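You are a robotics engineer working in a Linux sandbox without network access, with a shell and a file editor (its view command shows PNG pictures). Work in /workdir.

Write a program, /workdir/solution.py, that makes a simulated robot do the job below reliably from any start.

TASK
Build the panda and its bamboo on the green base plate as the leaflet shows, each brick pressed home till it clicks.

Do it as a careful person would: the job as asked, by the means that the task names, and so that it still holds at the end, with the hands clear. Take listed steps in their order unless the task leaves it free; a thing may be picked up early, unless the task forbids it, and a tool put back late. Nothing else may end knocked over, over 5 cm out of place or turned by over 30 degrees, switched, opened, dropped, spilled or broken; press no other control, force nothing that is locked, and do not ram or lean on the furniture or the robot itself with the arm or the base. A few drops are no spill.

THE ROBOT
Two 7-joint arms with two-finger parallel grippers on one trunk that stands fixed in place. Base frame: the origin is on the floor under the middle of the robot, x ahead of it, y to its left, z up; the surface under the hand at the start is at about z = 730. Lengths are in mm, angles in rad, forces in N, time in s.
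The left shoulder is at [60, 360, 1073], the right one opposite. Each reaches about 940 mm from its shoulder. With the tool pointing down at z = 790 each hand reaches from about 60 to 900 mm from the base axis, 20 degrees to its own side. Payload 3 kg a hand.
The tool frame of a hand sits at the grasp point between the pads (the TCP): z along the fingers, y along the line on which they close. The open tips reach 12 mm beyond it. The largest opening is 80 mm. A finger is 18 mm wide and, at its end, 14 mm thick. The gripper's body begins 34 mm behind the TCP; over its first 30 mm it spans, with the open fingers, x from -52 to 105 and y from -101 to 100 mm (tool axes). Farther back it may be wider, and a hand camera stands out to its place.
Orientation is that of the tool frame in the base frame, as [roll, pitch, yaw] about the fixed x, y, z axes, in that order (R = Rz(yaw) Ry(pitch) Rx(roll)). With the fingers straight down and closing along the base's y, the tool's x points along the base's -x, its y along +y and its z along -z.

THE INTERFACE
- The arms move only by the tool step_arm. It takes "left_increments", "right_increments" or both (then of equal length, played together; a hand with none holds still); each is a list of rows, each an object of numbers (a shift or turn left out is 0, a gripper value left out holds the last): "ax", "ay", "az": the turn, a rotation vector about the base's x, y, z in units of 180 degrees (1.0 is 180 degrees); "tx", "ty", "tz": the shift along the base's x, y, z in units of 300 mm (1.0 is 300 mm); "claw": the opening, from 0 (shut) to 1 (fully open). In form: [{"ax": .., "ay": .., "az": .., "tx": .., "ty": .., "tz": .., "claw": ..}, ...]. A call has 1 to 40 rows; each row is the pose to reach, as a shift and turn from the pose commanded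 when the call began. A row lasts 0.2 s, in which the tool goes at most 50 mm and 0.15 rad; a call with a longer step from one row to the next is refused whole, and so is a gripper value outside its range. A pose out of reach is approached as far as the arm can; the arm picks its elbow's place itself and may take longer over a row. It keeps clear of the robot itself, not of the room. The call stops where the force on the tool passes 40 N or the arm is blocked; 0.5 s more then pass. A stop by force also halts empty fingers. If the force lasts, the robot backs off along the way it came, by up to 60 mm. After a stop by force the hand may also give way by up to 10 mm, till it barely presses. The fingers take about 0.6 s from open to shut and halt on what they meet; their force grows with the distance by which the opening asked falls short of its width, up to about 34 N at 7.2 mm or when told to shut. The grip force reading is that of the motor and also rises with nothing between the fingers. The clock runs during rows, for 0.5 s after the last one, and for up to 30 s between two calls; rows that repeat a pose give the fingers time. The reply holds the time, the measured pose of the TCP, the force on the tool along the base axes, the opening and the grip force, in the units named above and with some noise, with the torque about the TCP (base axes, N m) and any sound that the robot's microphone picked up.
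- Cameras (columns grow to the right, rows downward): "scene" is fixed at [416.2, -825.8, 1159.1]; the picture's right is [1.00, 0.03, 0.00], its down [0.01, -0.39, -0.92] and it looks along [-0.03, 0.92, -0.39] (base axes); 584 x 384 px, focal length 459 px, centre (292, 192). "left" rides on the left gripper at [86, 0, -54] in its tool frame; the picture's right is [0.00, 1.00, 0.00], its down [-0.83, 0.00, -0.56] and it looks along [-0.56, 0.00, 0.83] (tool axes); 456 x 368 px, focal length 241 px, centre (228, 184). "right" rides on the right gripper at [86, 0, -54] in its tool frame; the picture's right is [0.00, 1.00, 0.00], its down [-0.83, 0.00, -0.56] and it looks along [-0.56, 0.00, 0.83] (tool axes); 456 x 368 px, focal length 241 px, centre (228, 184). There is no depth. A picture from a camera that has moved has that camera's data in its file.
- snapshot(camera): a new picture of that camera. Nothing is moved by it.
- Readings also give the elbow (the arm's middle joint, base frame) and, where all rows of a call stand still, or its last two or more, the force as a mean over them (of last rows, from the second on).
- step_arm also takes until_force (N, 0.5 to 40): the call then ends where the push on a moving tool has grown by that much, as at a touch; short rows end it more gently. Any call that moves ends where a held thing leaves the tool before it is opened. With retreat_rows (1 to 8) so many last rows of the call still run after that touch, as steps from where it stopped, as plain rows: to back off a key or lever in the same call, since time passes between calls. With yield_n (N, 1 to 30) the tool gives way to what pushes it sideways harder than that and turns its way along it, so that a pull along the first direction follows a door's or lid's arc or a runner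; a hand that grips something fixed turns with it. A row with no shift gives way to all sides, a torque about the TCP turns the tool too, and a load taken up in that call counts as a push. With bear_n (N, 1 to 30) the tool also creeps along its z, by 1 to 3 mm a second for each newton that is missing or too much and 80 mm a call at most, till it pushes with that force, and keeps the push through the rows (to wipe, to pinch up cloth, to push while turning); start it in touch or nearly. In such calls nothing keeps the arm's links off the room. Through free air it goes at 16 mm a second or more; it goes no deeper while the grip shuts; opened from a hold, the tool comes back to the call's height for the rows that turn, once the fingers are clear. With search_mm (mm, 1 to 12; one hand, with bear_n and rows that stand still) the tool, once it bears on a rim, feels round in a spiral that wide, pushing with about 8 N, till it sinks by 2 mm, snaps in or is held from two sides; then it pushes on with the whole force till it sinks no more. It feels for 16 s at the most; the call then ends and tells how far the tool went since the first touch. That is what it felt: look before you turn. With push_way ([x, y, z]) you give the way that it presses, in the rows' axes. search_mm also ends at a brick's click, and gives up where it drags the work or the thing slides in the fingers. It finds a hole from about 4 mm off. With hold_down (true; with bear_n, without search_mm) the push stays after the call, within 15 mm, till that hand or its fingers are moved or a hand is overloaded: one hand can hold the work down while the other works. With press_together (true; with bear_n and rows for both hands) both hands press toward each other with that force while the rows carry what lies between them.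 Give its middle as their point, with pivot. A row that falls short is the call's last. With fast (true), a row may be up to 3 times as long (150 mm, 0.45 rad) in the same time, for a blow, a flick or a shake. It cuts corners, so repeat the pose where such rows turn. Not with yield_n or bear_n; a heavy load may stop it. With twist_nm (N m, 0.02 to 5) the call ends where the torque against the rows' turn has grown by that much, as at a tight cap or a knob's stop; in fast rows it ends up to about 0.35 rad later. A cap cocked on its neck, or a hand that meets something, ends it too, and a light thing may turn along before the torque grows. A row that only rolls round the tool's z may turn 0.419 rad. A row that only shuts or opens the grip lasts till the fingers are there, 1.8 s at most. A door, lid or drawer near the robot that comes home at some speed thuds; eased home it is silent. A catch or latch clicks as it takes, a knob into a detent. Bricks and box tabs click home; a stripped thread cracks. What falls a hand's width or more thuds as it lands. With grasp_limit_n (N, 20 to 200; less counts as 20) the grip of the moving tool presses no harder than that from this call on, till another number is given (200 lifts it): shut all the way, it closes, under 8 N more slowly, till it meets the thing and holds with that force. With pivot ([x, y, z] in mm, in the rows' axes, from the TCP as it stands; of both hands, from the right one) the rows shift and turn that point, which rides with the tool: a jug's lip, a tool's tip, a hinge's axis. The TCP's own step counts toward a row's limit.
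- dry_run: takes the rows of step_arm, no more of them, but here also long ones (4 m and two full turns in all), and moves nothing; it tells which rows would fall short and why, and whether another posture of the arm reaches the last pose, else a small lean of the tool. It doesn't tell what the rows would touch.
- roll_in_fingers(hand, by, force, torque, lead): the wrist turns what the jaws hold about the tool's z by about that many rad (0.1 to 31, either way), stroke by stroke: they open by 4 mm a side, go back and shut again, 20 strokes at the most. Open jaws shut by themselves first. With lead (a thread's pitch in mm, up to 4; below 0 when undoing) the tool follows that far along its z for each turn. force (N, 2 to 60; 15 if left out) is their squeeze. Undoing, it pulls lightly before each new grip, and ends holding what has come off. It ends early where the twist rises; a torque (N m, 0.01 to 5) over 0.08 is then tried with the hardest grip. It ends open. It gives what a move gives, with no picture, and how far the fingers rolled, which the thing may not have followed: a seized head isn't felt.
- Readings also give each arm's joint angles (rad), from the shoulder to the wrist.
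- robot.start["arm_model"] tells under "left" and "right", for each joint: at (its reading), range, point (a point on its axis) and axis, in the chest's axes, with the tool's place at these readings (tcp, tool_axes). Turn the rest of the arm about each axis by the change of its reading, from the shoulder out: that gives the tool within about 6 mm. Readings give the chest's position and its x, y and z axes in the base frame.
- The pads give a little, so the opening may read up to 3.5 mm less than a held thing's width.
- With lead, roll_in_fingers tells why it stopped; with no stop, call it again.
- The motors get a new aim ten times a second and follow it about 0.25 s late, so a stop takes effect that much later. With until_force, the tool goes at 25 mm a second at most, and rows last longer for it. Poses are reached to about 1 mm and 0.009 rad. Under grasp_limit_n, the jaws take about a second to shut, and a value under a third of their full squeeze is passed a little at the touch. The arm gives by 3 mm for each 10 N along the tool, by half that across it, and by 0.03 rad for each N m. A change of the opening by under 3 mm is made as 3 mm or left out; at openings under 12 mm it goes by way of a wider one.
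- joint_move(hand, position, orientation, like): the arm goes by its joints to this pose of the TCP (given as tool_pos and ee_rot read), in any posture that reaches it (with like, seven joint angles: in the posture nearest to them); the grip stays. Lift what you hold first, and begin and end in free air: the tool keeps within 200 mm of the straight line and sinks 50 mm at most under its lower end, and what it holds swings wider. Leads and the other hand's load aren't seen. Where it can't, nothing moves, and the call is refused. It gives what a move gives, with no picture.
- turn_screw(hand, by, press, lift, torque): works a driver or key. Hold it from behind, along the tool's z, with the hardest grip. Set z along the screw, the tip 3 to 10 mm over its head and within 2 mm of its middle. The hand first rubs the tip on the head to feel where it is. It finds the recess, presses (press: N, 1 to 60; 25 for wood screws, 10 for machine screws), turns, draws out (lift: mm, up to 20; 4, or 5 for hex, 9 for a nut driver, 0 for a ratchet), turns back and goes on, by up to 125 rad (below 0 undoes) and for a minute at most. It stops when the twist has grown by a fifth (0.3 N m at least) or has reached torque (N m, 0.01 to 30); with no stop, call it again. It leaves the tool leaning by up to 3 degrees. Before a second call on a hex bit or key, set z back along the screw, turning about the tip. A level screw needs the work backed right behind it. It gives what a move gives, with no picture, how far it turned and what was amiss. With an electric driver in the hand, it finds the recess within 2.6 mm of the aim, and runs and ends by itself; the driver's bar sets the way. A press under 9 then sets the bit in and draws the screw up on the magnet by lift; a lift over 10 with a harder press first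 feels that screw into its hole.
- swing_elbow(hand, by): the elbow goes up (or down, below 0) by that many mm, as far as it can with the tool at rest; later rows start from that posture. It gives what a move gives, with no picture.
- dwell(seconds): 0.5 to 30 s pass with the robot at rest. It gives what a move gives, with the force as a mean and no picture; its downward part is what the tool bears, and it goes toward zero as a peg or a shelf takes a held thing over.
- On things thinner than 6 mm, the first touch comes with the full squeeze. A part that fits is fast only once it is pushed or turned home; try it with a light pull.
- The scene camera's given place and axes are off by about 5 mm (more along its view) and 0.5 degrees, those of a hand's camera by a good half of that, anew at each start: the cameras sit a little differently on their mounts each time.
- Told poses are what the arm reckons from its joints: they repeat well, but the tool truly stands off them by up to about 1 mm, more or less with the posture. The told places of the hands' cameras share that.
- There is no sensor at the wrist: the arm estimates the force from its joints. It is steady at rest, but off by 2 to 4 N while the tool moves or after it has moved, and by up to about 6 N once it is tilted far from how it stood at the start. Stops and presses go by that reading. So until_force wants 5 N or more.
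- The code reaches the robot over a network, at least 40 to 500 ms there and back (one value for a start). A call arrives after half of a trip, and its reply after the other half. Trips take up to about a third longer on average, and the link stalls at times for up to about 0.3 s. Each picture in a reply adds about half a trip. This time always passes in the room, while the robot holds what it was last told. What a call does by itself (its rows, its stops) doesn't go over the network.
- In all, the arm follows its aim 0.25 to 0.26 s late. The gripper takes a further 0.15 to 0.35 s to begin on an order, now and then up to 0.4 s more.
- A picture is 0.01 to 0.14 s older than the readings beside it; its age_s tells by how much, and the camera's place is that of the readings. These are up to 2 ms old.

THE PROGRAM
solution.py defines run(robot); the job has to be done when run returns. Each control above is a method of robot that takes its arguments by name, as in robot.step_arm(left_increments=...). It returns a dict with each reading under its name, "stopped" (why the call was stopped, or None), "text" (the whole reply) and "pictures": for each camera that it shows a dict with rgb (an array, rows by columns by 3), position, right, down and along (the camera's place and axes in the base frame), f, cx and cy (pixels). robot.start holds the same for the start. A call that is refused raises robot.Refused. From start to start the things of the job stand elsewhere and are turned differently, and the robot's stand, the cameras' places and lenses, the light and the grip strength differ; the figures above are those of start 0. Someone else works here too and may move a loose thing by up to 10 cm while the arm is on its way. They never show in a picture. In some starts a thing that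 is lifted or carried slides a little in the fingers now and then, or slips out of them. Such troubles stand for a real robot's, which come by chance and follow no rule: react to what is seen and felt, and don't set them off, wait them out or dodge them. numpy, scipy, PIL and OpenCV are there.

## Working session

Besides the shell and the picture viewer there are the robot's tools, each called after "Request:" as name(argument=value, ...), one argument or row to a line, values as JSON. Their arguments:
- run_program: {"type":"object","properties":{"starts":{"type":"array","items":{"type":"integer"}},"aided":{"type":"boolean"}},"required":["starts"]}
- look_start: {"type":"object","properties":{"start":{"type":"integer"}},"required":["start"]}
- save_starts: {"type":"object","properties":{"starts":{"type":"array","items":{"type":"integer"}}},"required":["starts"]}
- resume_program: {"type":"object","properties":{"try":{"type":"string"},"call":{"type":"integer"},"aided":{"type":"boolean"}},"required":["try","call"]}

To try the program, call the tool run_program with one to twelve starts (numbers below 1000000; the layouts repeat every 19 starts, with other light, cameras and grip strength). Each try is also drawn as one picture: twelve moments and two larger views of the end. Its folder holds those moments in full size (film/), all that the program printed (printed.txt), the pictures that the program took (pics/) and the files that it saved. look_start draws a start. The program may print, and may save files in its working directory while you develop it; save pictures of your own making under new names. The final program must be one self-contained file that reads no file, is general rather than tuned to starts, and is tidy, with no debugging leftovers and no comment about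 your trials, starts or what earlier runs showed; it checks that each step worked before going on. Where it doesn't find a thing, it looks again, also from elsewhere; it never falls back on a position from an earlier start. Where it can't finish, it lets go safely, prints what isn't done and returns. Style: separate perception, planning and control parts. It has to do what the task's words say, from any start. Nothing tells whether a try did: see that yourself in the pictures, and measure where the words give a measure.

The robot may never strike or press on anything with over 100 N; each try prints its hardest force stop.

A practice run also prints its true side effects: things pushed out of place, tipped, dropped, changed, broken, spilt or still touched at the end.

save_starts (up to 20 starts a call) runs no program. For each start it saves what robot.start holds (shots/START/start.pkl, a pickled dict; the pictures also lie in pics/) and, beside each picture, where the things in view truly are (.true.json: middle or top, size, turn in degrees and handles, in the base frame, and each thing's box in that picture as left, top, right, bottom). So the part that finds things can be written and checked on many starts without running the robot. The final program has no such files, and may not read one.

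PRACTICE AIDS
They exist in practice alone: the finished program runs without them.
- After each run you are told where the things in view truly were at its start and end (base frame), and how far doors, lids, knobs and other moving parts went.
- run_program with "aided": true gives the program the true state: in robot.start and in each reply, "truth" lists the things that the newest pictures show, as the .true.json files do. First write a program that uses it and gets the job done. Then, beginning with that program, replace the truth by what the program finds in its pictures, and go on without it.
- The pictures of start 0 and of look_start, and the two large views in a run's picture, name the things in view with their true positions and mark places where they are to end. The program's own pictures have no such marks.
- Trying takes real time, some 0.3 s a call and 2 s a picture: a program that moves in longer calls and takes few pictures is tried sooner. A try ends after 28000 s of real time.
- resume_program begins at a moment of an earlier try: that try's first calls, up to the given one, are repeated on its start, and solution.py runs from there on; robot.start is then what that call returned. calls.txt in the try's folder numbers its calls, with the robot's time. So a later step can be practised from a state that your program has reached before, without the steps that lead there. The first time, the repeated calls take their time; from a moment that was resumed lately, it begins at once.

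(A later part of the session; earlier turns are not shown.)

```bash
cd /workdir; cat src/m_arm.py src/n_scout.py
```

```text
# ======================================================================================
# Control: one arm with its camera
# ======================================================================================

ARM_STIFFNESS = 1230.0      # N for each rad that the aim lies under the hand, as seen from the shoulder
OUTWARD_STRAY = 0.27        # mm for each mm that the arm gives
KNEAD_ANGLE = 0.027
SMALLEST_STEPS = np.array([1, 1, 1, 0.009, 0.009, 0.009])


class Setback(Exception):
    """A step didn't work; the job can go on after a new look."""


class Arm:
    """Moves one hand to absolute poses and takes its pictures."""

    def __init__(self, robot, side, sounds):
        self.robot, self.side, self.sounds = robot, side, sounds
        self.sign = 1 if side == "left" else -1
        self.shoulder = np.array(robot.start["arm_model"][side]["point"][0]) + robot.start["chest position"]
        self.height_error = 0.0             # of this arm's readings against the other's
        self.read(robot.start)
        self.aim = self.tool                # the pose commanded last
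        told = robot.start["pictures"][side]
        axes = Rotation.from_matrix(np.stack([told["right"], told["down"], told["along"]], 1)).as_matrix()
        self.mount = inverse(self.tool) @ pose(told["position"], axes)
        self.tint = None                    # of the mat, in this camera
        self.kind = self.held = None        # the brick in the fingers, and its pose in the tool frame
        self.bias = np.zeros(2)             # by which this hand has been missing the studs, along its x and y
        self.parked = False
        self.was_stopped = False            # by something that wasn't expected in its way

    def read(self, reply):
        def reading(name):
            return np.array(reply[f"{self.side}_{name}"], float)
        self.tool = pose(reading("tool_pos") - self.height_error * UP, Rotation.from_euler("xyz", reading("ee_rot")).as_matrix())
        self.force = reading("wrist_force")
        self.opening = float(reading("gripper_width"))
        self.stopped = bool(reply.get("stopped"))
        self.listen(reply)
        if "left the tool" in str(reply.get("stopped")):
            self.kind = self.held = None
            self.aim = self.tool
            raise Setback("the brick slipped out of the fingers")

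    def correct_height(self, error):
        self.height_error += error
        self.tool, self.aim = raised(self.tool, -error), raised(self.aim, -error)

    def listen(self, reply):
        self.sounds.extend(re.findall("click|pop", str(reply.get("heard"))))

    def rows(self, poses, opening=None):
        steps = np.array([difference(target, self.aim) for target in poses])
        for last, step in zip(steps[:-1, 3:], steps[1:, 3:]):
            if last @ step < -1:            # past half a turn, the turn is counted on
                step -= 2 * np.pi * unit(step)
        steps /= [300.0] * 3 + [np.pi] * 3
        claw = {} if opening is None else {"claw": float(np.clip(opening / FULL_OPENING, 0, 1))}
        return {f"{self.side}_increments": [dict(zip(("tx", "ty", "tz", "ax", "ay", "az"), map(float, step)), **claw)
                                            for step in steps]}

    def play(self, poses, opening=None, **options):
        """One call through these poses. Tells whether it ran to its end."""
        self.read(self.robot.step_arm(**self.rows(poses, opening), **options))
        self.aim = self.tool if self.stopped else poses[-1]
        self.parked = False
        return not self.stopped

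    def follow(self, path, opening=None):
        """Goes through the poses in free air. Tells whether the arm reached the last."""
        while path:
            count = next((i for i, p in enumerate(path[:40]) if np.linalg.norm(difference(p, self.aim)[3:]) > 2.8), 40)
            if not self.play(path[:count], opening):
                self.was_stopped = True
                raise Setback(f"the {self.side} hand was stopped on its way")
            path = path[count:]
        miss = difference(self.tool, self.aim)
        if np.linalg.norm(miss[:3]) > 2.5 or np.linalg.norm(miss[3:]) > 0.02:
            self.aim = self.tool
        return np.linalg.norm(miss[:3]) < 5 and np.linalg.norm(miss[3:]) < 0.05

    def line_to(self, *targets):
        states = np.array([unwound(self, tool) for tool in (self.aim, *targets)])
        return [row for index in range(len(targets)) for row in rows_along(states[index:index + 2])]

    def route_to(self, goal, room):
        load = finger_points(0, FULL_OPENING)
        if self.kind:
            load = np.r_[load, apply(self.held, brick_surface(self.kind))]
        return plan_route(self, room, self.aim, goal, load)

    def reaches(self, *goals):
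        """Whether the arm can go to these poses in turn, each time coming from above."""
        path, last = [], self.aim
        for goal in goals:
            ends = np.array([unwound(self, last), unwound(self, raised(goal, 50))])
            states = np.linspace(*ends, int(abs(ends[1, 6] - ends[0, 6]) / 0.8) + 3)[1:]
            outward = states[:-1, :2] - self.shoulder[:2]
            states[:-1, :2] += outward * np.maximum(330 / np.linalg.norm(outward, axis=1, keepdims=True) - 1, 0)
            path += [*map(wound, states), goal]
            last = goal
        try:
            return "fall short" not in self.robot.dry_run(**self.rows(path))["text"]
        except self.robot.Refused:
            return False

    def feel_along(self, targets, step, force, opening=None):
        """Goes through the poses in steps of so many mm. Tells whether it met something on the way."""
        path = []
        for start, target in zip([self.aim, *targets], targets):
            change = difference(target, start)
            count = int(max(np.linalg.norm(change[:3]) / step, np.linalg.norm(change[3:]) / 0.06)) + 1
            path += [nudged(start, change * i / count) for i in range(1, count + 1)]
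        return not self.play(path, opening, until_force=force)

    def give(self, touch):
        """The shift of aim for each N of a push straight down. The arm gives, and strays outward."""
        inward = np.r_[self.shoulder[:2] - touch[:2, 3], 0]
        return (OUTWARD_STRAY * unit(inward) - UP) * max(np.linalg.norm(inward), 440) / ARM_STIFFNESS

    def load(self, give):
        """The push that the lag of the hand behind its aim stands for."""
        return (self.aim - self.tool)[2, 3] / give[2]

    def knead(self, touch, give, force, shift=(0, 0, 0)):
        """Bears down with the fingertips, shifts them with what is under them, and rocks them so that each stud takes the push.

        Gives the height over touch at which they came to rest. Where they meet nothing, that is 5 mm under it.
        """
        if not self.feel_along([raised(touch, -5)], 2, 5):
            self.rise(14)
            return -5.0
        loaded, tip = pose(0.7 * force * give) @ self.aim, pose((0, 0, TIP_REACH))
        self.play([loaded, *(pose(np.multiply(shift, share)) @ loaded for share in (0, 0.5, 1))])
        rocked = [self.aim @ tip @ pose(rotation=turn(KNEAD_ANGLE * np.array(corner))) @ inverse(tip)
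                  for corner in ((1, 1, 0), (-1, 1, 0), (-1, -1, 0), (1, -1, 0)) for _ in range(2)]
        self.play([self.aim] * 3 + rocked + [self.aim] * 3, bear_n=force, push_way=unit(give).tolist())
        height, eased = self.tool[2, 3] - touch[2, 3], pose(-force * give) @ self.aim
        self.play([pose(force / 2 * give) @ eased, eased, raised(eased, 6), raised(eased, 14)])
        self.aim = pose(-self.load(give) * give) @ self.aim         # as far as it crept while bearing
        return height

    def rise(self, height):
        self.follow(self.line_to(raised(self.aim, height)))

    def height_over(self, home):
        return (self.tool @ self.held - home)[2, 3]

    def trim_steps(self, target):
        """The change of aim that takes the hand from where it is to the target, in the arm's own smallest steps."""
        steps = difference(target, self.tool) / SMALLEST_STEPS
        return np.trunc(steps + 0.38 * np.sign(steps)) * SMALLEST_STEPS

    def set_fingers(self, opening):
        self.play([self.aim], opening)

    def look(self):
        reply = self.robot.snapshot(camera=self.side)
        self.listen(reply)
        view = View(reply["pictures"][self.side], self.tool, self.mount)
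        for hull in finger_hulls(self.opening):
            view.hidden |= view.outline(apply(self.tool, hull), grow=3)
        return view

    def hidden_with_load(self, view):
        if self.kind is None:
            return view.hidden
        return view.hidden | view.outline(apply(self.tool @ self.held, loose_model(self.kind).corners()), grow=3)

    def camera_over(self, point, distance, yaw, lean=0.0):
        """The hand's pose in which its camera looks at the point from that far."""
        rotation = hand_rotation(yaw, lean)
        return pose(point - rotation @ apply(self.mount, (0, 0, distance)), rotation)
# ======================================================================================
# Control: moving about and looking
# ======================================================================================

SURVEY_HEIGHT = 1030.0
SURVEY_LEAN = np.radians(20)
# Twists and leans of the hand for looking at a point. The last ones serve close to the shoulder.
VIEWPOINTS = ((0.3, 0.4), (-1.2, 0.1), (1.8, 0.1), (1.0, 0.0), (-0.5, 0.0), (2.5, 0.2), (-2.0, 0.2),
              (-2.3, -0.3), (1.5, 0.4), (-0.2, 0.55), (0.8, 0.7))


class Scout:
    """Moves one hand at a time over the table, and keeps the scene up to date."""

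    def __init__(self, robot):
        self.robot, self.scene = robot, Scene()
        self.setbacks = (Setback, robot.Refused, np.linalg.LinAlgError)
        self.sounds = []
        self.arms = [Arm(robot, side, self.sounds) for side in ("right", "left")]

    def room(self):
        return Room(self.scene) if self.scene.table else None

    def go(self, arm, goal, opening=None):
        """Goes to a pose; by feel where it comes so low that a thing beside the mat could be in the way."""
        self.make_way_for(arm)
        room = self.room()
        short = room.intrusion(goal, 0, arm.opening if opening is None else opening) if room else 0
        if not arm.follow(arm.route_to(raised(goal, short), room), opening):
            raise Setback(f"the {arm.side} hand fell short of its aim")
        if short and arm.feel_along([goal], 4, 6):
            raise Setback("the hand met something on its way down")

    def look_from(self, arm, tool):
        """The view from this pose, or from as near to it as the arm gets."""
        self.make_way_for(arm)
        arm.follow(arm.route_to(tool, self.room()), None if arm.kind else FULL_OPENING)
        return arm.look()

    def park(self, arm):
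        for x, y in ((380, 500), (520, 480)):
            arm.parked = arm.parked or arm.follow(arm.route_to(pose((x, arm.sign * y, SURVEY_HEIGHT), hand_rotation(0)), self.room()))
        if not arm.parked:
            raise Setback(f"the {arm.side} hand didn't get out of the way")

    def make_way_for(self, arm):
        for other in self.arms:
            if other is not arm:
                self.park(other)

    def can_reach(self, arm, *goals):
        self.make_way_for(arm)
        return arm.reaches(*goals)

    def can_look_from(self, arm, tool):
        return strain(arm, tool) < np.inf and self.room().admits(raised(tool, -25), 0, FULL_OPENING) and self.can_reach(arm, tool)

    # ---- Getting to know the scene -----------------------------------------------------

    def survey(self, arm, shift=0.0):
        """Views of this arm's half of the table, with their colour maps."""
        views = [self.look_from(arm, pose((x + shift, arm.sign * (y + shift), SURVEY_HEIGHT), hand_rotation(0, SURVEY_LEAN)))
                 for x, y in ((390, 400), (660, 400), (660, 130), (390, 130))]
        arm.tint = arm.tint or mat_tint(views)
        return [(view, colour_maps(view, arm.tint)) for view in views]

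    def explore(self):
        """Surveys the table and calibrates both cameras; begins anew if the base plate isn't seen or doesn't stay put."""
        scene, uncalibrated = self.scene, list(self.arms)
        for shift in (0, -30, 40, 0):
            looks = {arm: self.survey(arm, shift) for arm in self.arms}
            surveyed = {arm: arm.height_error for arm in self.arms}
            every = [look for own in looks.values() for look in own]
            if scene.find_plate(every):
                scene.table = TableMap(every, scene.level)
                while uncalibrated and self.calibrate(uncalibrated[-1], uncalibrated == self.arms):
                    uncalibrated.pop()
                if not uncalibrated:
                    break
        else:
            raise Setback("the base plate couldn't be made out")
        for arm in self.arms:
            for view, _ in looks[arm]:
                view.camera = raised(view.tool, surveyed[arm] - arm.height_error) @ arm.mount
        scene.table = TableMap(every, scene.level)
        scene.loose = scene.upright_bricks(every)
        scene.table = TableMap(every, scene.level)
        scene.plate = best_front(scene, self.arms)

    def calibrate(self, arm, is_first):
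        """Finds how the camera sits on the hand, from views of the base plate and a touch of its studs. Tells if it did."""
        scene, shots, level = self.scene, [], None
        easy = easy_yaw(arm, scene.plate[:3, 3]) + arm.sign * 0.4
        for twist, lean, aside in ((-1.1, 0, 45), (0, 0.3, -45), (1.1, 0, 0), (0.4, -0.2, 45), (-0.5, 0, -45), (0, 0, 0),
                                   (1.7, 0.1, 0), (-1.7, 0.1, 0)):
            yaw = easy + arm.sign * twist
            tool = arm.camera_over(scene.plate[:3, 3] + turn((0, 0, yaw))[:, 1] * aside, 185, yaw, lean)
            if len(shots) < 3 and self.can_look_from(arm, tool):
                view = self.look_from(arm, tool)
                fit = locate_plate(view, colour_maps(view, arm.tint), scene.plate)
                if fit is None:
                    continue
                shots.append((view, fit))
                scene.set_plate(fit.pose)
                if len(shots) == 2:
                    level = self.feel_level(arm)
        if level is None or abs(level - scene.level) > 6:
            return False
        mount, plate, discord = solve_mount(shots, arm.mount, level)
        if discord > 16:
            return False
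        arm.mount = mount
        if is_first:
            scene.level = level
        arm.correct_height(level - scene.level)
        scene.set_plate(plate)
        return True

    def feel_level(self, arm):
        """The mat's level, from a touch of the base plate's studs; None if they weren't felt."""
        studs = PLATE_HEIGHT + STUD_HEIGHT + TIP_REACH
        for yaw in unwound(arm, arm.tool)[6] + np.array([0, -0.8, 0.8, -1.6, 1.6]):
            touch = pose(self.scene.plate[:3, 3] + (0, 0, studs), hand_rotation(yaw))
            if self.room().headroom(apply(touch, HAND_BODY), 4) > 4 and self.can_reach(arm, touch):
                self.go(arm, raised(touch, 20), 30)
                level = None
                if arm.feel_along([raised(touch, -8)], 2, 5):
                    arm.play([raised(arm.aim, -3)] * 2)
                    level = arm.tool[2, 3] - studs
                arm.rise(40)
                return level
        return None

    # ---- Finding things again ----------------------------------------------------------

    def look_at(self, point, distances, count):
        """Views of a point from several sides, with their colour maps, by the hand that is the nearer."""
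        looks = []
        for arm in sorted(self.arms, key=lambda arm: np.linalg.norm(arm.shoulder[:2] - point[:2]) + 150 * arm.parked):
            for twist, lean in VIEWPOINTS:
                if len(looks) == count:
                    return looks
                tools = (arm.camera_over(point, distance, easy_yaw(arm, point) + arm.sign * twist, lean) for distance in distances)
                tool = next((tool for tool in tools if self.can_look_from(arm, tool)), None)
                if tool is not None:
                    view = self.look_from(arm, tool)
                    looks.append((view, colour_maps(view, arm.tint)))
        return looks

    def find_build(self, arm):
        """Looks for the base plate anew, from higher up."""
        scene = self.scene
        for yaw, distance in product(unwound(arm, arm.tool)[6] + np.array([0, 1.2, -1.2]), (330, 420)):
            tool = arm.camera_over(scene.plate[:3, 3], distance, yaw, SURVEY_LEAN * (arm.kind is None))
            if self.can_look_from(arm, tool):
                view = self.look_from(arm, tool)
                fit = search_build(view, scene.seats, scene.plate, arm.hidden_with_load(view))
                if fit:
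                    scene.set_plate(fit.pose)
                    return
        raise Setback("the base plate isn't to be found")

    def take_in(self, looks):
        """Brings the base plate's pose and the stock up to date with these views."""
        scene = self.scene
        for view, _ in looks:
            if view.shows(view.project(apply(scene.plate, loose_model(BASE_PLATE).corners()))).all():
                fit = locate_build(view, scene.seats, scene.plate) or search_build(view, scene.seats, scene.plate)
                if fit:
                    scene.set_plate(fit.pose)
                    break
        scene.forget_gone(looks)

    def sight_lean(self):
        """How far the panda's top stands off its place, from a look at it."""
        scene = self.scene
        top = apply(scene.plate @ seat_pose(PANDA_BODY[0]), (0, 0, 80))
        for _ in range(2):
            for view, _ in self.look_at(top, (190, 240), 1):
                fit = locate_build(view, scene.seats, scene.plate)
                if fit:
                    scene.set_plate(fit.pose)
                    return panda_lean(view, scene.seats, fit.pose)
            self.find_build(min(self.arms, key=lambda arm: arm.parked))
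        raise Setback("the panda couldn't be made out")

    def examine(self, kind, place, on_build=False):
        """Looks closely for a missing brick of this colour at a place, and adds it to the stock. Tells if it is of the kind.

        On the build, its colour may not show it; there it is looked for all over, about upright.
        """
        scene = self.scene
        looks = self.look_at(place, (230, 290) if on_build else (165, 210, 270), 3)
        if len(looks) < 2:
            return False
        kinds = {kind} | {other for other in scene.needed() - scene.stock() if other.colour == kind.colour}
        seeds = [(seed, np.pi) for seed in scene.stray_places(looks, kind, place, 80)[:2]]
        seeds += [(seed, np.pi / 8) for seed in scene.perches(kind) if on_build]
        found = []
        for (seed, most_tilt), other in product(seeds, kinds):
            clearest = sorted(looks, key=lambda look: -colour_at(*look, other.colour, seed))
            found.append(locate_stray(clearest, other, seed, most_tilt, self.room().could_lie))
        best = max(filter(None, found), key=lambda sighting: sighting.quality, default=None)
        if best is None or best.quality < 0.6:
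            return False
        brick = LooseBrick([best._replace(quality=SURE)], tumbled=tilt_of(best.pose) > 0.08 or best.pose[2, 3] > scene.level + 2.5)
        scene.table.clear(brick.corners())
        scene.loose.append(brick)
        return brick.kind == kind

    def hunt(self, kind, near):
        """Looks for a brick that isn't in the stock: round a place, on the build, then all over the table."""
        scene = self.scene
        scene.sort_out()
        scene.loose = [brick for brick in scene.loose if not brick.spare]
        near = np.r_[near[:2], scene.level]
        looks = self.look_at(near, (330, 400), 2)
        self.take_in(looks)
        if any(self.examine(kind, place) for place in scene.stray_places(looks, kind, near, 230)[:3]):
            return
        if np.linalg.norm(near - scene.plate[:3, 3]) < 200 and self.examine(kind, raised(scene.plate, 30)[:3, 3], on_build=True):
            return
        looks = [look for arm in self.arms for look in self.survey(arm)]
        self.take_in(looks)
        scene.check_stock(looks)
        if not any(self.examine(kind, place) for place in scene.stray_places(looks, kind, near, 1200)[:5]):
            raise Setback(f"a {kind.name} isn't to be found")
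```

```bash
cd /workdir; cat src/a_model.py src/h_path.py
```

```text
"""Builds the brick panda and its bamboo on the green base plate, as the leaflet shows.

Parts: the bricks and the leaflet's steps; perception (colour maps, edge models fitted to the hand
cameras' pictures); planning (grips, clearances, reach); control (arm moves, picking, pressing).
Lengths are in mm, angles in rad, forces in N; poses are 4 x 4 matrices in the base frame.
"""
import re
from collections import Counter, namedtuple
from contextlib import suppress
from copy import copy
from functools import cached_property, lru_cache
from heapq import heappop, heappush
from itertools import islice, product

import cv2
import numpy as np
from scipy.optimize import least_squares, linear_sum_assignment
from scipy.spatial.transform import Rotation

# ======================================================================================
# The bricks and the leaflet
# ======================================================================================

PITCH = 16.0
BRICK_HEIGHT = 19.2
PLATE_HEIGHT = 6.4
PLAY = 0.1                  # a brick's side stands this far inside its grid cell
STUD_RADIUS = 4.7
BORE_RADIUS = 2.8
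STUD_HEIGHT = 4.2

# A kind's own frame: origin in the middle of its underside, x along its length, z up.
Kind = namedtuple("Kind", "name colour length width height")
BASE_PLATE = Kind("green base plate", "green", 10, 6, PLATE_HEIGHT)
WHITE_PLATE = Kind("white 2x2 plate", "white", 2, 2, PLATE_HEIGHT)
WHITE_1X2 = Kind("white 1x2 brick", "white", 2, 1, BRICK_HEIGHT)
WHITE_2X2 = Kind("white 2x2 brick", "white", 2, 2, BRICK_HEIGHT)
WHITE_2X4 = Kind("white 2x4 brick", "white", 4, 2, BRICK_HEIGHT)
WHITE_2X6 = Kind("white 2x6 brick", "white", 6, 2, BRICK_HEIGHT)
BLACK_1X2 = Kind("black 1x2 brick", "black", 2, 1, BRICK_HEIGHT)
BLACK_2X2 = Kind("black 2x2 brick", "black", 2, 2, BRICK_HEIGHT)
BLACK_2X4 = Kind("black 2x4 brick", "black", 4, 2, BRICK_HEIGHT)
BLACK_2X6 = Kind("black 2x6 brick", "black", 6, 2, BRICK_HEIGHT)
GREEN_2X2 = Kind("green 2x2 brick", "green", 2, 2, BRICK_HEIGHT)
ORANGE_2X2 = Kind("orange 2x2 brick", "orange", 2, 2, BRICK_HEIGHT)

# A box with studs, square to the axes of the body that it belongs to.
Block = namedtuple("Block", "colour x y z columns rows height")


# A brick's place in the leaflet: its first stud from the plate's left and from its front, its layer,
# and whether its length runs from front to back.
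Seat = namedtuple("Seat", "step kind column row layer crosswise", defaults=[False])
LEAFLET = (
    Seat(2, WHITE_2X2, 2, 3, 0),
    Seat(3, BLACK_2X4, 0, 1, 0, True), Seat(3, BLACK_2X4, 4, 1, 0, True),
    Seat(4, WHITE_2X4, 1, 3, 1), Seat(4, WHITE_PLATE, 0, 1, 1), Seat(4, WHITE_PLATE, 4, 1, 1),
    Seat(5, BLACK_2X6, 0, 3, 2),
    Seat(6, WHITE_2X6, 0, 3, 3),
    Seat(7, WHITE_2X2, 2, 3, 4), Seat(7, BLACK_1X2, 1, 3, 4, True), Seat(7, BLACK_1X2, 4, 3, 4, True),
    Seat(8, WHITE_1X2, 0, 3, 4, True), Seat(8, WHITE_1X2, 5, 3, 4, True),
    Seat(9, WHITE_2X6, 0, 3, 5),
    Seat(10, BLACK_2X2, 0, 3, 6), Seat(10, BLACK_2X2, 4, 3, 6),
    Seat(11, GREEN_2X2, 8, 1, 0), Seat(11, ORANGE_2X2, 8, 1, 1), Seat(11, GREEN_2X2, 8, 1, 2),
)
PANDA_BODY = tuple(seat for seat in LEAFLET if seat.row == 3 and seat.layer > 0)     # the narrow stack over the legs
BRICK_KINDS = sorted({seat.kind for seat in LEAFLET})


def own_block(kind):
    return Block(kind.colour, 0.0, 0.0, 0.0, kind.length, kind.width, kind.height)


def seat_block(seat):
    """The seated brick in the base plate's frame."""
    kind = seat.kind
    columns, rows = (kind.width, kind.length) if seat.crosswise else (kind.length, kind.width)
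    return Block(kind.colour, (seat.column + (columns - BASE_PLATE.length) / 2) * PITCH,
                 (seat.row + (rows - BASE_PLATE.width) / 2) * PITCH, PLATE_HEIGHT + seat.layer * BRICK_HEIGHT,
                 columns, rows, kind.height)


def seat_pose(seat):
    block = seat_block(seat)
    return flat_pose(block.x, block.y, block.z, np.pi / 2 * seat.crosswise)


def build_blocks(seats):
    return (own_block(BASE_PLATE), *map(seat_block, seats))


def half_size(kind):
    return np.array([kind.length, kind.width]) * PITCH / 2


def full_size(kind):
    """Length, width and height with the studs."""
    return np.r_[2 * half_size(kind), kind.height + STUD_HEIGHT]


def is_thin(kind):
    return kind.height == PLATE_HEIGHT


def symmetry(kind):
    return np.pi / 2 if kind.length == kind.width else np.pi


# ======================================================================================
# Geometry
# ======================================================================================

UP = np.array([0.0, 0.0, 1.0])


def turn(vector):
    return Rotation.from_rotvec(vector).as_matrix()


def turn_vector(matrix):
    return Rotation.from_matrix(matrix[:3, :3]).as_rotvec()


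def pose(position=(0, 0, 0), rotation=None):
    matrix = np.eye(4)
    matrix[:3, 3] = position
    if rotation is not None:
        matrix[:3, :3] = rotation
    return matrix


def flat_pose(x, y, z, yaw):
    return pose((x, y, z), turn((0, 0, yaw)))


def inverse(matrix):
    return pose(-matrix[:3, :3].T @ matrix[:3, 3], matrix[:3, :3].T)


def apply(matrix, points):
    return np.asarray(points, float) @ matrix[:3, :3].T + matrix[:3, 3]


def nudged(matrix, step):
    """The pose shifted by step[:3] and turned about its origin by step[3:], in the outer frame's axes."""
    return pose(matrix[:3, 3] + step[:3], turn(step[3:]) @ matrix[:3, :3])


def raised(matrix, height):
    return pose((0, 0, height)) @ matrix


def difference(matrix, reference):
    """The step that nudges reference into matrix."""
    return np.r_[matrix[:3, 3] - reference[:3, 3], turn_vector(matrix[:3, :3] @ reference[:3, :3].T)]


def is_near(matrix, reference):
    step = difference(matrix, reference)
    return np.linalg.norm(step[:3]) < 6 and np.linalg.norm(step[3:]) < 0.1


def yaw_of(matrix):
    return np.arctan2(matrix[1, 0], matrix[0, 0])


def tilt_of(matrix):
    return np.arccos(np.clip(matrix[2, 2], -1, 1))


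def wrapped(angle, period=2 * np.pi):
    return (angle + period / 2) % period - period / 2


def unit(vector):
    return vector / np.linalg.norm(vector)


def swing_between(start, end):
    """The shortest turn, as a vector, that takes one direction into the other."""
    axis = np.cross(start, end)
    return axis * np.arctan2(np.linalg.norm(axis), np.dot(start, end)) / max(np.linalg.norm(axis), 1e-9)


def box_corners(low, high):
    return np.array(list(product(*zip(low, high))), float)


def box_surface(low, high, spacing):
    axes = [np.linspace(a, b, int(np.ceil((b - a) / spacing)) + 1) for a, b in zip(low, high)]
    grid = np.stack(np.meshgrid(*axes), -1).reshape(-1, 3)
    return grid[((grid == low) | (grid == high)).any(1)]


@lru_cache(maxsize=None)
def brick_surface(kind):
    """Points all over a brick, in its own frame."""
    half = half_size(kind)
    studs = half - PITCH / 2 + STUD_RADIUS
    return np.r_[box_surface((*-half, 0), (*half, kind.height), 8),
                 box_surface((*-studs, kind.height), (*studs, kind.height + STUD_HEIGHT), 8)]


# ======================================================================================
# Planning: the hand's shape, the room round it, and paths
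# ======================================================================================

FULL_OPENING = 80.0
TIP_REACH = 12.0            # of the fingertips beyond the TCP
FINGER_WIDTH = 18.0
FINGER_THICKNESS = 14.0
WRIST_DISTANCE = 210.0      # from the TCP back to the wrist's joints
POINTING_DOWN = np.diag([-1.0, 1.0, -1.0])
ROW_SHIFT, ROW_TURN = 46.0, 0.142


HAND_BODY = np.concatenate([
    box_surface((-32, -101, -107), (32, 101, -34), 12),     # the gripper
    box_surface((-54, -45, -93), (-32, 45, -52), 12),       # its connector box
    box_surface((32, -24, -110), (110, 24, -36), 12),       # the camera on its bracket
    box_surface((-50, -50, -300), (50, 50, -107), 20),      # the wrist
])


@lru_cache(maxsize=None)
def finger_points(narrow, wide):
    """The space that the fingers sweep between two openings, in the tool frame."""
    finger = np.r_[box_surface((-FINGER_WIDTH / 2, narrow / 2, -9), (FINGER_WIDTH / 2, wide / 2 + FINGER_THICKNESS, TIP_REACH), 4),
                   box_surface((-10, narrow / 2 + 4, -34), (10, wide / 2 + 26, -12), 8)]
    return np.r_[finger, finger * (1, -1, 1)]


def finger_hulls(opening):
    """Corners of the pads and of the shanks above them, in the tool frame."""
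    hulls = []
    for side in (np.array([1, 1, 1]), np.array([1, -1, 1])):
        inner = opening / 2
        hulls.append(side * box_corners((-9, inner, -9), (9, inner + FINGER_THICKNESS, TIP_REACH)))
        hulls.append(side * np.r_[box_corners((-9, inner + 6, -9), (9, inner + 16, -6)),
                                  box_corners((-11, inner, -45), (11, inner + 28, -32))])
    return hulls


def hand_rotation(yaw, lean=0.0, roll=0.0):
    """Fingers down, the camera behind them as seen along yaw; a lean tips the wrist away from the camera's side."""
    return turn((0, 0, yaw)) @ turn((0, lean, 0)) @ turn((roll, 0, 0)) @ POINTING_DOWN


def as_standing(brick):
    """A stand-in for a brick that lies anyhow: a plain box that stands on its lowest face, and its pose."""
    kind, placed, size = brick.kind, brick.pose, full_size(brick.kind)
    up = np.abs(placed[2, :3]).argmax()
    if up == 2 and placed[2, 2] > 0:
        return kind, placed
    along, across = sorted({0, 1, 2} - {up}, key=lambda axis: -size[axis])
    x, z = placed[:3, along], placed[:3, up] * np.sign(placed[2, up])
    box = kind._replace(length=size[along] / PITCH, width=size[across] / PITCH, height=size[up])
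    return box, pose(apply(placed, (0, 0, size[2] / 2)) - z * size[up] / 2, np.stack([x, np.cross(z, x), z], 1))


class Room:
    """What a hand has to stay above: the table with its things, the loose bricks and the build."""

    def __init__(self, scene, without=None, daring=False):
        self.table = scene.table
        self.daring = daring                # leaves out the things beside the mat, whose heights are upper bounds
        self.cruising_level = scene.level + BRICK_HEIGHT + STUD_HEIGHT + 3    # clears bricks that aren't known of
        self.boxes = []
        for block in build_blocks(scene.seats):
            placed, half = scene.plate @ pose((block.x, block.y, 0)), np.array([block.columns, block.rows]) * PITCH / 2
            top = scene.level + block.z + block.height
            self.boxes += [(placed, half - PLAY, top), (placed, half - PITCH / 2 + STUD_RADIUS, top + STUD_HEIGHT)]
        for brick in scene.loose:
            if brick is not without:
                corners = brick.corners()
                placed = flat_pose(*corners.mean(0), yaw_of(as_standing(brick)[1]))
                half = np.abs(apply(inverse(placed), corners)[:, :2]).max(0)
                self.boxes.append((placed, half + 3, corners[:, 2].max() + 1))

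    def floor(self, points, margin):
        """For each point the level of the table, or of the highest brick that comes within the margin of it sideways."""
        floor = self.table.ground(points, margin + 1.5)
        middle = points[:, :2].mean(0)
        radius = np.linalg.norm(points[:, :2] - middle, axis=1).max() + 2 * abs(margin)
        for placed, half, top in self.boxes:
            if np.linalg.norm(placed[:2, 3] - middle) < radius + np.linalg.norm(half):
                over = (np.abs((points[:, :2] - placed[:2, 3]) @ placed[:2, :2]) < half + margin).all(1)
                floor[over] = np.maximum(floor[over], top)
        return floor

    def headroom(self, points, margin):
        """By how much the lowest of the points clears all that comes within the margin of it sideways."""
        tops = 0 if self.daring else self.table.tops(points, margin + 4)
        return float((points[:, 2] - np.maximum(self.floor(points, margin), tops)).min())

    def could_lie(self, kind, placed):
        """Whether a brick at this pose rests on something without being sunk into it."""
        points = apply(placed, brick_surface(kind))
        return ((points[:, 2] - self.table.ground(points, -4)).min() > -2.5
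                and (points[:, 2] - self.floor(points, -6)).min() > -6 and (points[:, 2] - self.floor(points, 3)).min() < 2.5)

    def intrusion(self, tool, narrow, wide):
        """How far short of this pose the hand may be stopped, coming straight down to work its fingers there."""
        return max(0.0, 0.3 - self.headroom(apply(tool, finger_points(narrow, wide)), 0.8),
                   4 - self.headroom(apply(tool, HAND_BODY), 4))

    def admits(self, tool, narrow, wide):
        return self.intrusion(tool, narrow, wide) == 0


def unwound(arm, tool):
    """A pose as position, tilt and yaw; the yaw is counted as the wrist has to turn, round its middle position."""
    _, _, z, w = Rotation.from_matrix(tool[:3, :3] @ POINTING_DOWN).as_quat()
    middle = easy_yaw(arm, tool[:3, 3])
    yaw = middle + wrapped(2 * np.arctan2(z, w) - middle)
    return np.r_[tool[:3, 3], turn_vector(turn((0, 0, -yaw)) @ tool[:3, :3] @ POINTING_DOWN), yaw]


def wound(state):
    return pose(state[:3], turn((0, 0, state[6])) @ turn(state[3:6]) @ POINTING_DOWN)


def easy_yaw(arm, position):
    x, y = position[:2] - arm.shoulder[:2]
    return np.arctan2(y, x) - arm.sign * np.pi / 4


def strain(arm, tool):
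    """A rough cost of a pose for the arm: 0 where it is at ease, infinite where it can't be reached."""
    wrist = apply(tool, (0, 0, -WRIST_DISTANCE)) - arm.shoulder
    near, far = np.linalg.norm(wrist[:2]), np.linalg.norm(wrist)
    twist = abs(unwound(arm, tool)[6] - easy_yaw(arm, tool[:3, 3]))
    tipped_back = tool[:2, 2] @ unit(wrist[:2])         # this brings the forearm down to the table
    if near < 235 or far > 880 or twist > 2.95 or tipped_back > 0.58:
        return np.inf
    across = -arm.sign * tool[1, 3]                     # towards the other shoulder
    return (max(0, 290 - near) + max(0, far - 790) + max(0, across - 300)) / 25 + max(0, twist - 2.2) * 3


def efforts(states):
    """How many rows each stretch between the states takes."""
    change = np.diff(states, axis=0)
    return np.maximum(np.linalg.norm(change[:, :3], axis=1) / ROW_SHIFT,
                      (np.linalg.norm(change[:, 3:6], axis=1) + np.abs(change[:, 6])) / ROW_TURN)


def rows_along(states):
    """Poses for the rows along a line of states, with a gentle start and end."""
    done = np.r_[0, np.cumsum(efforts(states) + 1e-9)]
    count = int(np.ceil(done[-1]))
    shares = np.arange(1, count + 1) / count if count < 2 else np.r_[np.arange(0.5, count) / count, 1]
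    return [wound(state) for state in np.stack([np.interp(shares * done[-1], done, column) for column in states.T], 1)]


def plan_route(arm, room, start, goal, load):
    """Rows that go up from start, across low over all that is in the way, and down to goal."""
    ends = np.array([unwound(arm, start), unwound(arm, goal)])
    states = np.linspace(*ends, int(efforts(ends)[0] * 2.5) + 2)
    outward = states[:, :2] - arm.shoulder[:2]
    radii = np.linalg.norm(outward, axis=1)
    least = np.linspace(*np.minimum(radii[[0, -1]], 330), len(states))
    states[:, :2] += outward * np.maximum(least / radii - 1, 0)[:, None]
    if room is None:
        needed = np.full(len(states), ends[:, 2].max())
    else:
        shape = np.r_[HAND_BODY, load]
        shapes = [apply(wound(state), shape) for state in states]
        needed = states[:, 2] + [max(9 - room.headroom(points, 12), room.cruising_level - points[:, 2].min()) for points in shapes]
    way = np.r_[0, np.cumsum(np.linalg.norm(np.diff(states[:, :2], axis=0), axis=1) + 100 * np.abs(np.diff(states[:, 6])))]
    apart = np.abs(way[:, None] - way)
    floor = (needed - np.maximum(apart - 35, 0)).max(1)
    states[:, 2] = np.maximum.reduce([floor, np.full(len(states), ends[:, 2].min()),
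                                      ends[0, 2] - apart[0], ends[1, 2] - apart[-1]])
    legs = [np.array([ends[0], states[0]]), states, np.array([states[-1], ends[1]])]
    return [row for leg in legs if efforts(leg).sum() > 0.01 for row in rows_along(leg)] or [goal]
```

```bash
cd /workdir; cat src/i_grips.py
```

```text
# ======================================================================================
# Planning: grips
# ======================================================================================

PICK_GAP = 5.5              # between each open finger and the brick to be picked
RELEASE_GAP = 4.0
HANDY_PLACE = np.array([470.0, 0.0])
CHANGE_OF_ARM = 0.3         # costs are in units of about 8 s

# tool: the hand's pose in the brick's frame; width: of the brick between the fingers.
Grip = namedtuple("Grip", "tool width cost")
# A brick is taken with the hand at pick, its fingers open this far. It goes to its seat with the hand at place,
# or else is put down so that the direction up (in its own frame) points up.
Move = namedtuple("Move", "arm brick pick width opening place up", defaults=[None, UP])


def tip_height(kind):
    """Of the fingertips over a held brick's underside: clear of the studs round a brick, low on a thin plate."""
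    return 1.4 if kind.height < BRICK_HEIGHT else max(7.5, kind.height - 20)


def make_grip(kind, quarter, lean=0.0, offset=0.0, roll=0.0, skew=0.0):
    """A grip with the camera on one of the brick's four sides, or None where the brick is too wide that way."""
    length, width = 2 * half_size(kind)[::-1 if quarter % 2 else 1]
    if width + 2 * PICK_GAP > FULL_OPENING or abs(offset) > length / 2 - 3.5:
        return None
    yaw = quarter * np.pi / 2
    rotation = hand_rotation(yaw + skew, lean, roll)
    pad_depth = (kind.height - tip_height(kind)) / 2
    height = tip_height(kind) + pad_depth * np.cos(lean) + FINGER_WIDTH / 2 * abs(np.sin(lean))
    pad = np.array([offset * np.cos(yaw), offset * np.sin(yaw), height])
    cost = 3 * abs(lean) + 6 * abs(roll) + 4 * abs(skew) + abs(offset) / 10 + width / 100
    return Grip(pose(pad - rotation[:, 2] * (TIP_REACH - pad_depth), rotation), width, cost)


def seat_grips(scene, seat):
    """The grips with which a brick can be pressed onto its seat. The camera should see much of the build."""
    room, target = Room(scene), scene.plate @ seat_pose(seat)
    leans = (0,) if is_thin(seat.kind) else (0, -12, -16, 15)
    grips = []
    for quarter, lean, offset in product(range(4), np.radians(leans), (0, 4.5, -4.5)):
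        grip = make_grip(seat.kind, quarter, lean, offset)
        if grip and room.admits(target @ grip.tool, grip.width, grip.width + 2 * RELEASE_GAP):
            camera_side = (seat_pose(seat) @ grip.tool)[:2, 0]
            grips.append(grip._replace(cost=grip.cost + max(0, camera_side @ seat_pose(seat)[:2, 3]) / 200))
    return grips


def turned_alike(kind):
    """The turns after which a brick of this kind looks the same."""
    return [flat_pose(0, 0, 0, yaw) for yaw in np.arange(0, 2 * np.pi - 0.1, symmetry(kind))]


@lru_cache(maxsize=None)
def seat_poses(seat):
    return [seat_pose(seat) @ alike for alike in turned_alike(seat.kind)]


def seat_ways(scene, seat, arm):
    """The seat's poses on the plate in which this hand could seat the brick as it holds it, the best first."""
    room, width, options = Room(scene), round(arm.opening + 0.8), []
    for local in seat_poses(seat):
        tool = scene.plate @ local @ inverse(arm.held)
        if strain(arm, tool) < np.inf and room.admits(raised(tool, 2), width, width + 2 * RELEASE_GAP):
            camera_side = (inverse(scene.plate) @ tool)[:2, 0]
            options.append((strain(arm, tool) + travel_cost(arm, arm.tool, tool) + max(0, camera_side @ local[:2, 3]) / 200, local))
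    return [local for _, local in sorted(options, key=lambda option: option[0])]


def pressing_ways(scene, seat, arm):
    """Lists of poses in which the shut fingers rest on a seated brick, one spot after the other; the best list first.

    Leaning fingers touch with one edge, so they take each row of studs in turn.
    """
    room, options = Room(scene), []
    top = raised(scene.plate @ seat_pose(seat), seat.kind.height + STUD_HEIGHT)
    end = (seat.kind.length - 2) * PITCH / 4       # a push farther out would lever the other end up
    for yaw, lean in product(np.arange(4) * np.pi / 2, np.radians((0, -12, -21, 15))):
        rotation = hand_rotation(yaw, lean)
        edge = rotation @ (-np.sign(lean) * FINGER_WIDTH / 2, 0, TIP_REACH)
        tools = [top @ pose((along + row * np.cos(yaw), row * np.sin(yaw), 0) - edge, rotation)
                 for along in ((0, end, -end) if end > 0 else (0,)) for row in ((7, -7) if lean else (0,))]
        free = [tool for tool in tools if strain(arm, tool) < np.inf and room.admits(raised(tool, 2), 0, 0)]
        if free:
            cost = 2 * (1 - len(free) / len(tools)) + 2 * abs(lean) + strain(arm, free[0]) + travel_cost(arm, arm.tool, free[0])
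            options.append((cost, free))
    return [tools for _, tools in sorted(options, key=lambda option: option[0])]


def slant_of(scene, seat, touch):
    """The sideways shift of aim for each N of a push on the panda's body, so that the push doesn't lever a joint open.

    It makes the push point at the panda's foot and a little behind it; that way the base plate tips before a joint gives.
    """
    if seat not in PANDA_BODY[1:]:
        return np.zeros(3)
    return (apply(scene.plate @ seat_pose(PANDA_BODY[0]), (0, 12, 0)) - touch[:3, 3]) * (1, 1, 0) / 650


def best_front(scene, arms):
    """The plate has two long sides. Gives its pose with that one as the front which leaves the hands more at ease."""
    def cost(plate):
        trial, total = copy(scene), 0.0
        trial.plate, trial.loose = plate, []
        for index, seat in enumerate(LEAFLET):
            trial.seats = LEAFLET[:index]
            grips = seat_grips(trial, seat)
            costs = [min([8.0] + [grip.cost + strain(arm, plate @ seat_pose(seat) @ grip.tool) for grip in grips]) for arm in arms]
            total += 5 * min(costs) + min(max(costs), 2)
        return total
    return min((scene.plate @ alike for alike in turned_alike(BASE_PLATE)), key=cost)


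def same_posture(first, second):
    step = difference(first, second)
    return np.linalg.norm(step[:3]) < 60 and np.linalg.norm(step[3:]) < 0.19


def unlike(options, alike):
    """The options that aren't like any before them."""
    earlier = []
    for option in options:
        if not any(alike(option, other) for other in earlier):
            earlier.append(option)
            yield option


def same_move(first, second):
    return (first.arm is second.arm and same_posture(first.pick, second.pick)
            and (first.place is None or same_posture(first.place, second.place)))


def travel_cost(arm, first, last):
    return efforts(np.array([unwound(arm, first), unwound(arm, last)]))[0] / 40


def direct_moves(scene, seat, brick, arms):
    """Ways to take a brick so that the same hand can seat it, the best first."""
    if is_aslant(brick.pose):
        return
    options = []
    target = scene.plate @ seat_pose(seat)
    for grip, arm, alike in product(seat_grips(scene, seat), arms, turned_alike(seat.kind)):
        pick, place = brick.pose @ alike @ grip.tool, target @ grip.tool
        cost = grip.cost + strain(arm, pick) + strain(arm, place)
        if cost < np.inf:
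            cost += travel_cost(arm, arm.tool, pick) + travel_cost(arm, pick, place) + CHANGE_OF_ARM * arm.parked
            options.append((cost, Move(arm, brick, pick, grip.width, grip.width + 2 * PICK_GAP, place)))
    room = Room(scene, without=brick)
    for _, move in sorted(options, key=lambda option: option[0]):
        if room.admits(move.pick, move.width, move.opening):
            yield move


def loose_moves(scene, brick, arms, daring=False):
    """Ways to take a brick at all, the best first: also leaning, off its middle or askew.

    Daring ones go where a thing beside the mat could be in the way; the less far, the better.
    """
    (box, standing), options = as_standing(brick), []
    thin = is_thin(box)
    upright = flat_pose(*standing[:3, 3], yaw_of(standing))
    tilt = difference(standing, upright)
    frames = [(1 - share, nudged(upright, share * tilt)) for share in ((1, 0.6, 0.2) if is_aslant(standing) else (1,))]
    leans = np.radians((0, 12, -12, 24) if thin else (0, 12, -12, -21, 24, 34))
    offsets = (0, 6, -6) if box.length <= 2 else (0, 12, -12, 24, -24)
    twists = np.radians([(0, 0), (10, 0), (-10, 0), (0, 20), (0, -20), (0, 32), (0, -32)])
    for quarter, lean, offset, (roll, skew) in product(range(4), leans, offsets, twists):
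        grip = make_grip(box, quarter, lean, offset, roll, skew)
        if grip is None:
            continue
        opening = grip.width + 2 * PICK_GAP + round(FINGER_WIDTH * abs(np.sin(skew)) + 12 * abs(np.sin(roll)))
        for (misfit, frame), arm in product(frames, arms):
            pick = frame @ grip.tool
            cost = grip.cost + 0.5 * misfit + strain(arm, pick) + 0.5 * abs(pick[:3, 1] @ brick.pose[:3, 2])
            if cost < np.inf and opening <= FULL_OPENING:
                cost += travel_cost(arm, arm.tool, pick) + CHANGE_OF_ARM * arm.parked
                options.append((cost, Move(arm, brick, pick, grip.width, opening, up=upper_face(brick.pose))))
    room, wary, queue = Room(scene, brick, daring), Room(scene, brick), []
    for order, (cost, move) in enumerate(sorted(options, key=lambda option: option[0])):
        while queue and queue[0][0] <= cost:
            yield heappop(queue)[2]
        lift = max(0, 0.9 - room.headroom(apply(move.pick, finger_points(move.width, move.opening)), 0.8))
        move = move._replace(pick=raised(move.pick, lift))
        tips = apply(inverse(standing) @ move.pick, [(0, side * move.width / 2, TIP_REACH) for side in (1, -1)])
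        bite = box.height - tips[:, 2].max()
        if bite > (2.0 if thin else 5.0) and room.admits(move.pick, move.width, move.opening):
            risk = daring and sum(max(0, -wary.headroom(apply(move.pick, part), 0)) / 12
                                  for part in (HAND_BODY, finger_points(move.width, move.opening)))
            heappush(queue, (cost + risk + max(0, (5 if thin else 10) - bite) * 0.5, order, move))
    while queue:
        yield heappop(queue)[2]


def upper_face(placed):
    """The direction, in a brick's own frame, of that face which looks up the most."""
    axis = np.abs(placed[2, :3]).argmax()
    return np.eye(3)[axis] * np.sign(placed[2, axis])


def rolls_needed(kind, up):
    """How many quarter turns right a brick with this direction up. To roll it off a long side, the fingers span its length."""
    axis = np.abs(up).argmax()
    if axis == 2:
        return 0 if up[2] > 0 else 2
    return 2 if axis == 1 and make_grip(kind, 1) is None else 1


def rolling_moves(scene, brick, arms):
    """Ways to take a tumbled brick with the hand leaning far, so that it can be put down on a better face."""
    box, standing = as_standing(brick)
    if is_aslant(standing) and tilt_of(standing) > 0.15:
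        return
    options, now = [], rolls_needed(brick.kind, brick.pose[2, :3])
    for quarter, lean, arm in product(range(4), np.radians((52, 47, 41)), arms):
        way = turn((0, 0, quarter * np.pi / 2))[:, 0]
        up = standing[:3, :3] @ way @ brick.pose[:3, :3]
        length = abs(way[:2] @ half_size(box)) * 2
        grip = make_grip(box, quarter, lean, max(0, length / 2 - 11))
        if grip and rolls_needed(brick.kind, up) < now:
            pick = standing @ grip.tool
            cost = strain(arm, pick) - 3 * lean + length / 50 + travel_cost(arm, arm.tool, pick) + CHANGE_OF_ARM * arm.parked
            if is_thin(brick.kind):
                up = unit(up + 0.7 * UP)        # a plate doesn't stay on its edge: it has to fall the right way
            if cost < np.inf:
                options.append((cost, Move(arm, brick, pick, grip.width, grip.width + 2 * PICK_GAP, up=up)))
    room, body = Room(scene, without=brick), Room(scene)
    for _, move in sorted(options, key=lambda option: option[0]):
        lift = max(0, 0.9 - room.headroom(apply(move.pick, finger_points(move.width, move.opening)), 0.8))
        move = move._replace(pick=raised(move.pick, lift))
        if lift < 3 and room.admits(move.pick, move.width, move.opening) and body.headroom(apply(move.pick, HAND_BODY), 0) > 0:
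            yield move


def laying(kind, held, width, up):
    """The hand's pose, over a spot at the origin, for letting go of a held brick with this direction up.

    Where the hand can't lean that far, the brick is let go a little aslant or from above; then the second result is false.
    """
    swing, options = swing_between(POINTING_DOWN @ held[:3, :3] @ up, UP), []
    brick, fingers = apply(held, brick_surface(kind)), finger_points(width, width + 2 * RELEASE_GAP)
    for slant in np.arange(0, min(0.39, np.linalg.norm(swing)) + 1e-6, 0.03):
        rotation = turn(swing * (1 - slant / max(np.linalg.norm(swing), 1e-9))) @ POINTING_DOWN
        lowest = (brick @ rotation[2]).min()
        fall = max(0, lowest - (HAND_BODY @ rotation[2]).min() + 5, lowest - (fingers @ rotation[2]).min() - 1)
        middle = rotation @ middle_of(kind, held)
        options.append((slant + fall / 25, pose((-middle[0], -middle[1], fall - lowest), rotation)))
    cost, tool = min(options, key=lambda option: option[0])
    return tool, cost < 0.1


def free_spots(scene, kind, near):
    """Places on the mat with room for a brick and the fingers round it: near this place, and handy for both arms."""
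    table, room = scene.table, Room(scene)
    size = np.linalg.norm(full_size(kind)[:2]) / 2
    places = table.places[::6, ::6].reshape(-1, 2)
    places = places[(table.within_mat(places) > size + 20) & (np.linalg.norm(places - near[:2], axis=1) > 25)]
    costs = np.linalg.norm(places - HANDY_PLACE, axis=1) + 0.6 * np.linalg.norm(places - near[:2], axis=1)
    points = np.c_[places, np.full(len(places), scene.level)][costs.argsort()]
    gaps = sum(room.floor(points, size + spare) < scene.level + 1 for spare in (18, 32))
    return [*points[gaps == 2][:40], *points[gaps == 1][:20]]


def easy_move_later(scene, brick, arms):
    """A plain way to take the brick when its kind's last turn comes and the build has grown, or None."""
    later = copy(scene)
    later.seats = LEAFLET[:max(index for index, seat in enumerate(LEAFLET) if seat.kind == brick.kind)]
    move = next(loose_moves(later, brick, arms), None)
    is_plain = move and move.opening <= move.width + 2 * PICK_GAP and move.pick[2, 2] < -0.97 and strain(move.arm, move.pick) < 1
    return move if is_plain else None


def soon_shut_in(scene, arms):
    """The loose bricks near the panda that its growing height would put out of easy reach."""
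    panda, wanted = scene.plate @ seat_pose(max(LEAFLET, key=lambda seat: seat.kind.length)), LEAFLET[len(scene.seats)].kind
    return [brick for brick in scene.loose if not (brick.spare or brick.shifted or brick.kind == wanted)
            and np.linalg.norm((brick.pose - panda)[:2, 3]) < 170 and not easy_move_later(scene, brick, arms)]


def put_downs(scene, arm, over_spot, arms):
    """Poses in which a hand can put its brick down: first those from which the next move with it will be easy."""
    room, seat, fallback = Room(scene), LEAFLET[len(scene.seats)], []
    width, here = round(arm.opening), yaw_of(arm.tool) - yaw_of(over_spot)
    for spot in free_spots(scene, arm.kind, arm.tool[:3, 3]):
        options = []
        for change in (0, 0.5, -0.5, 1.0, -1.0, 1.6, -1.6, 2.3, -2.3):
            tool = flat_pose(*spot, here + change) @ over_spot
            if strain(arm, tool) < 1 and room.admits(raised(tool, 2), width, width + 2 * RELEASE_GAP):
                fallback.append(tool)
                laid = LooseBrick([Sighting(arm.kind, tool @ arm.held, 1.0)])
                if rolls_needed(arm.kind, laid.pose[2, :3]):
                    after = next(rolling_moves(scene, laid, arms), None)
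                else:
                    laid.pose = flat_pose(*spot, yaw_of(laid.pose))
                    after = (next(direct_moves(scene, seat, laid, arms), None) if arm.kind == seat.kind
                             else easy_move_later(scene, laid, arms))
                if after:
                    options.append((strain(arm, tool) + strain(after.arm, after.pick) + abs(change) / 4, tool))
                    if options[-1][0] < 0.5:
                        break
        if options:
            yield min(options, key=lambda option: option[0])[1]
    yield from fallback


def in_the_way(scene, seat):
    """The loose bricks that lie so close beside the base plate that they may keep the fingers from a seat on it."""
    local, span = inverse(scene.plate @ seat_pose(seat)), half_size(seat.kind) + FINGER_THICKNESS + RELEASE_GAP + 8
    return [brick for brick in scene.loose if seat.layer == 0
            and (np.abs(apply(local @ brick.pose, brick_surface(brick.kind))[:, :2]) < span).all(1).any()]


def neighbour_side(scene, seat):
    """The way from the bricks that stand flush with the seat, in the base frame, and how high they rise over it."""
    block, away, rise = seat_block(seat), np.zeros(3), 0.0
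    for other in map(seat_block, scene.seats):
        apart = np.array([block.x - other.x, block.y - other.y])
        gaps = np.abs(apart) - np.array([block.columns + other.columns, block.rows + other.rows]) * PITCH / 2
        if other.z + other.height > block.z + 1 and gaps.max() < 1:
            away[:2] += np.sign(apart) * (gaps > -1)
            rise = max(rise, other.z + other.height + STUD_HEIGHT - block.z)
    return scene.plate[:3, :3] @ np.clip(away, -1, 1), rise


def studs_under(seat):
    """How many studs go into the brick on this seat."""
    block = seat_block(seat)
    studs = edge_model(build_blocks(LEAFLET[:LEAFLET.index(seat)])).studs - (block.x, block.y, block.z)
    return int((np.abs(studs) < (block.columns * PITCH / 2, block.rows * PITCH / 2, 1)).all(1).sum())


def squared_in_fingers(kind, held):
    """A brick's pose in the tool frame once the pads have centred it and turned its sides to them."""
    across = held[:3, np.abs(held[1, :3]).argmax()]
    swing = swing_between(across, (0, np.sign(across[1]), 0))
    return pose(middle_of(kind, held) * (1, 0, 1), turn(swing) @ held[:3, :3]) @ pose((0, 0, -kind.height / 2))
```

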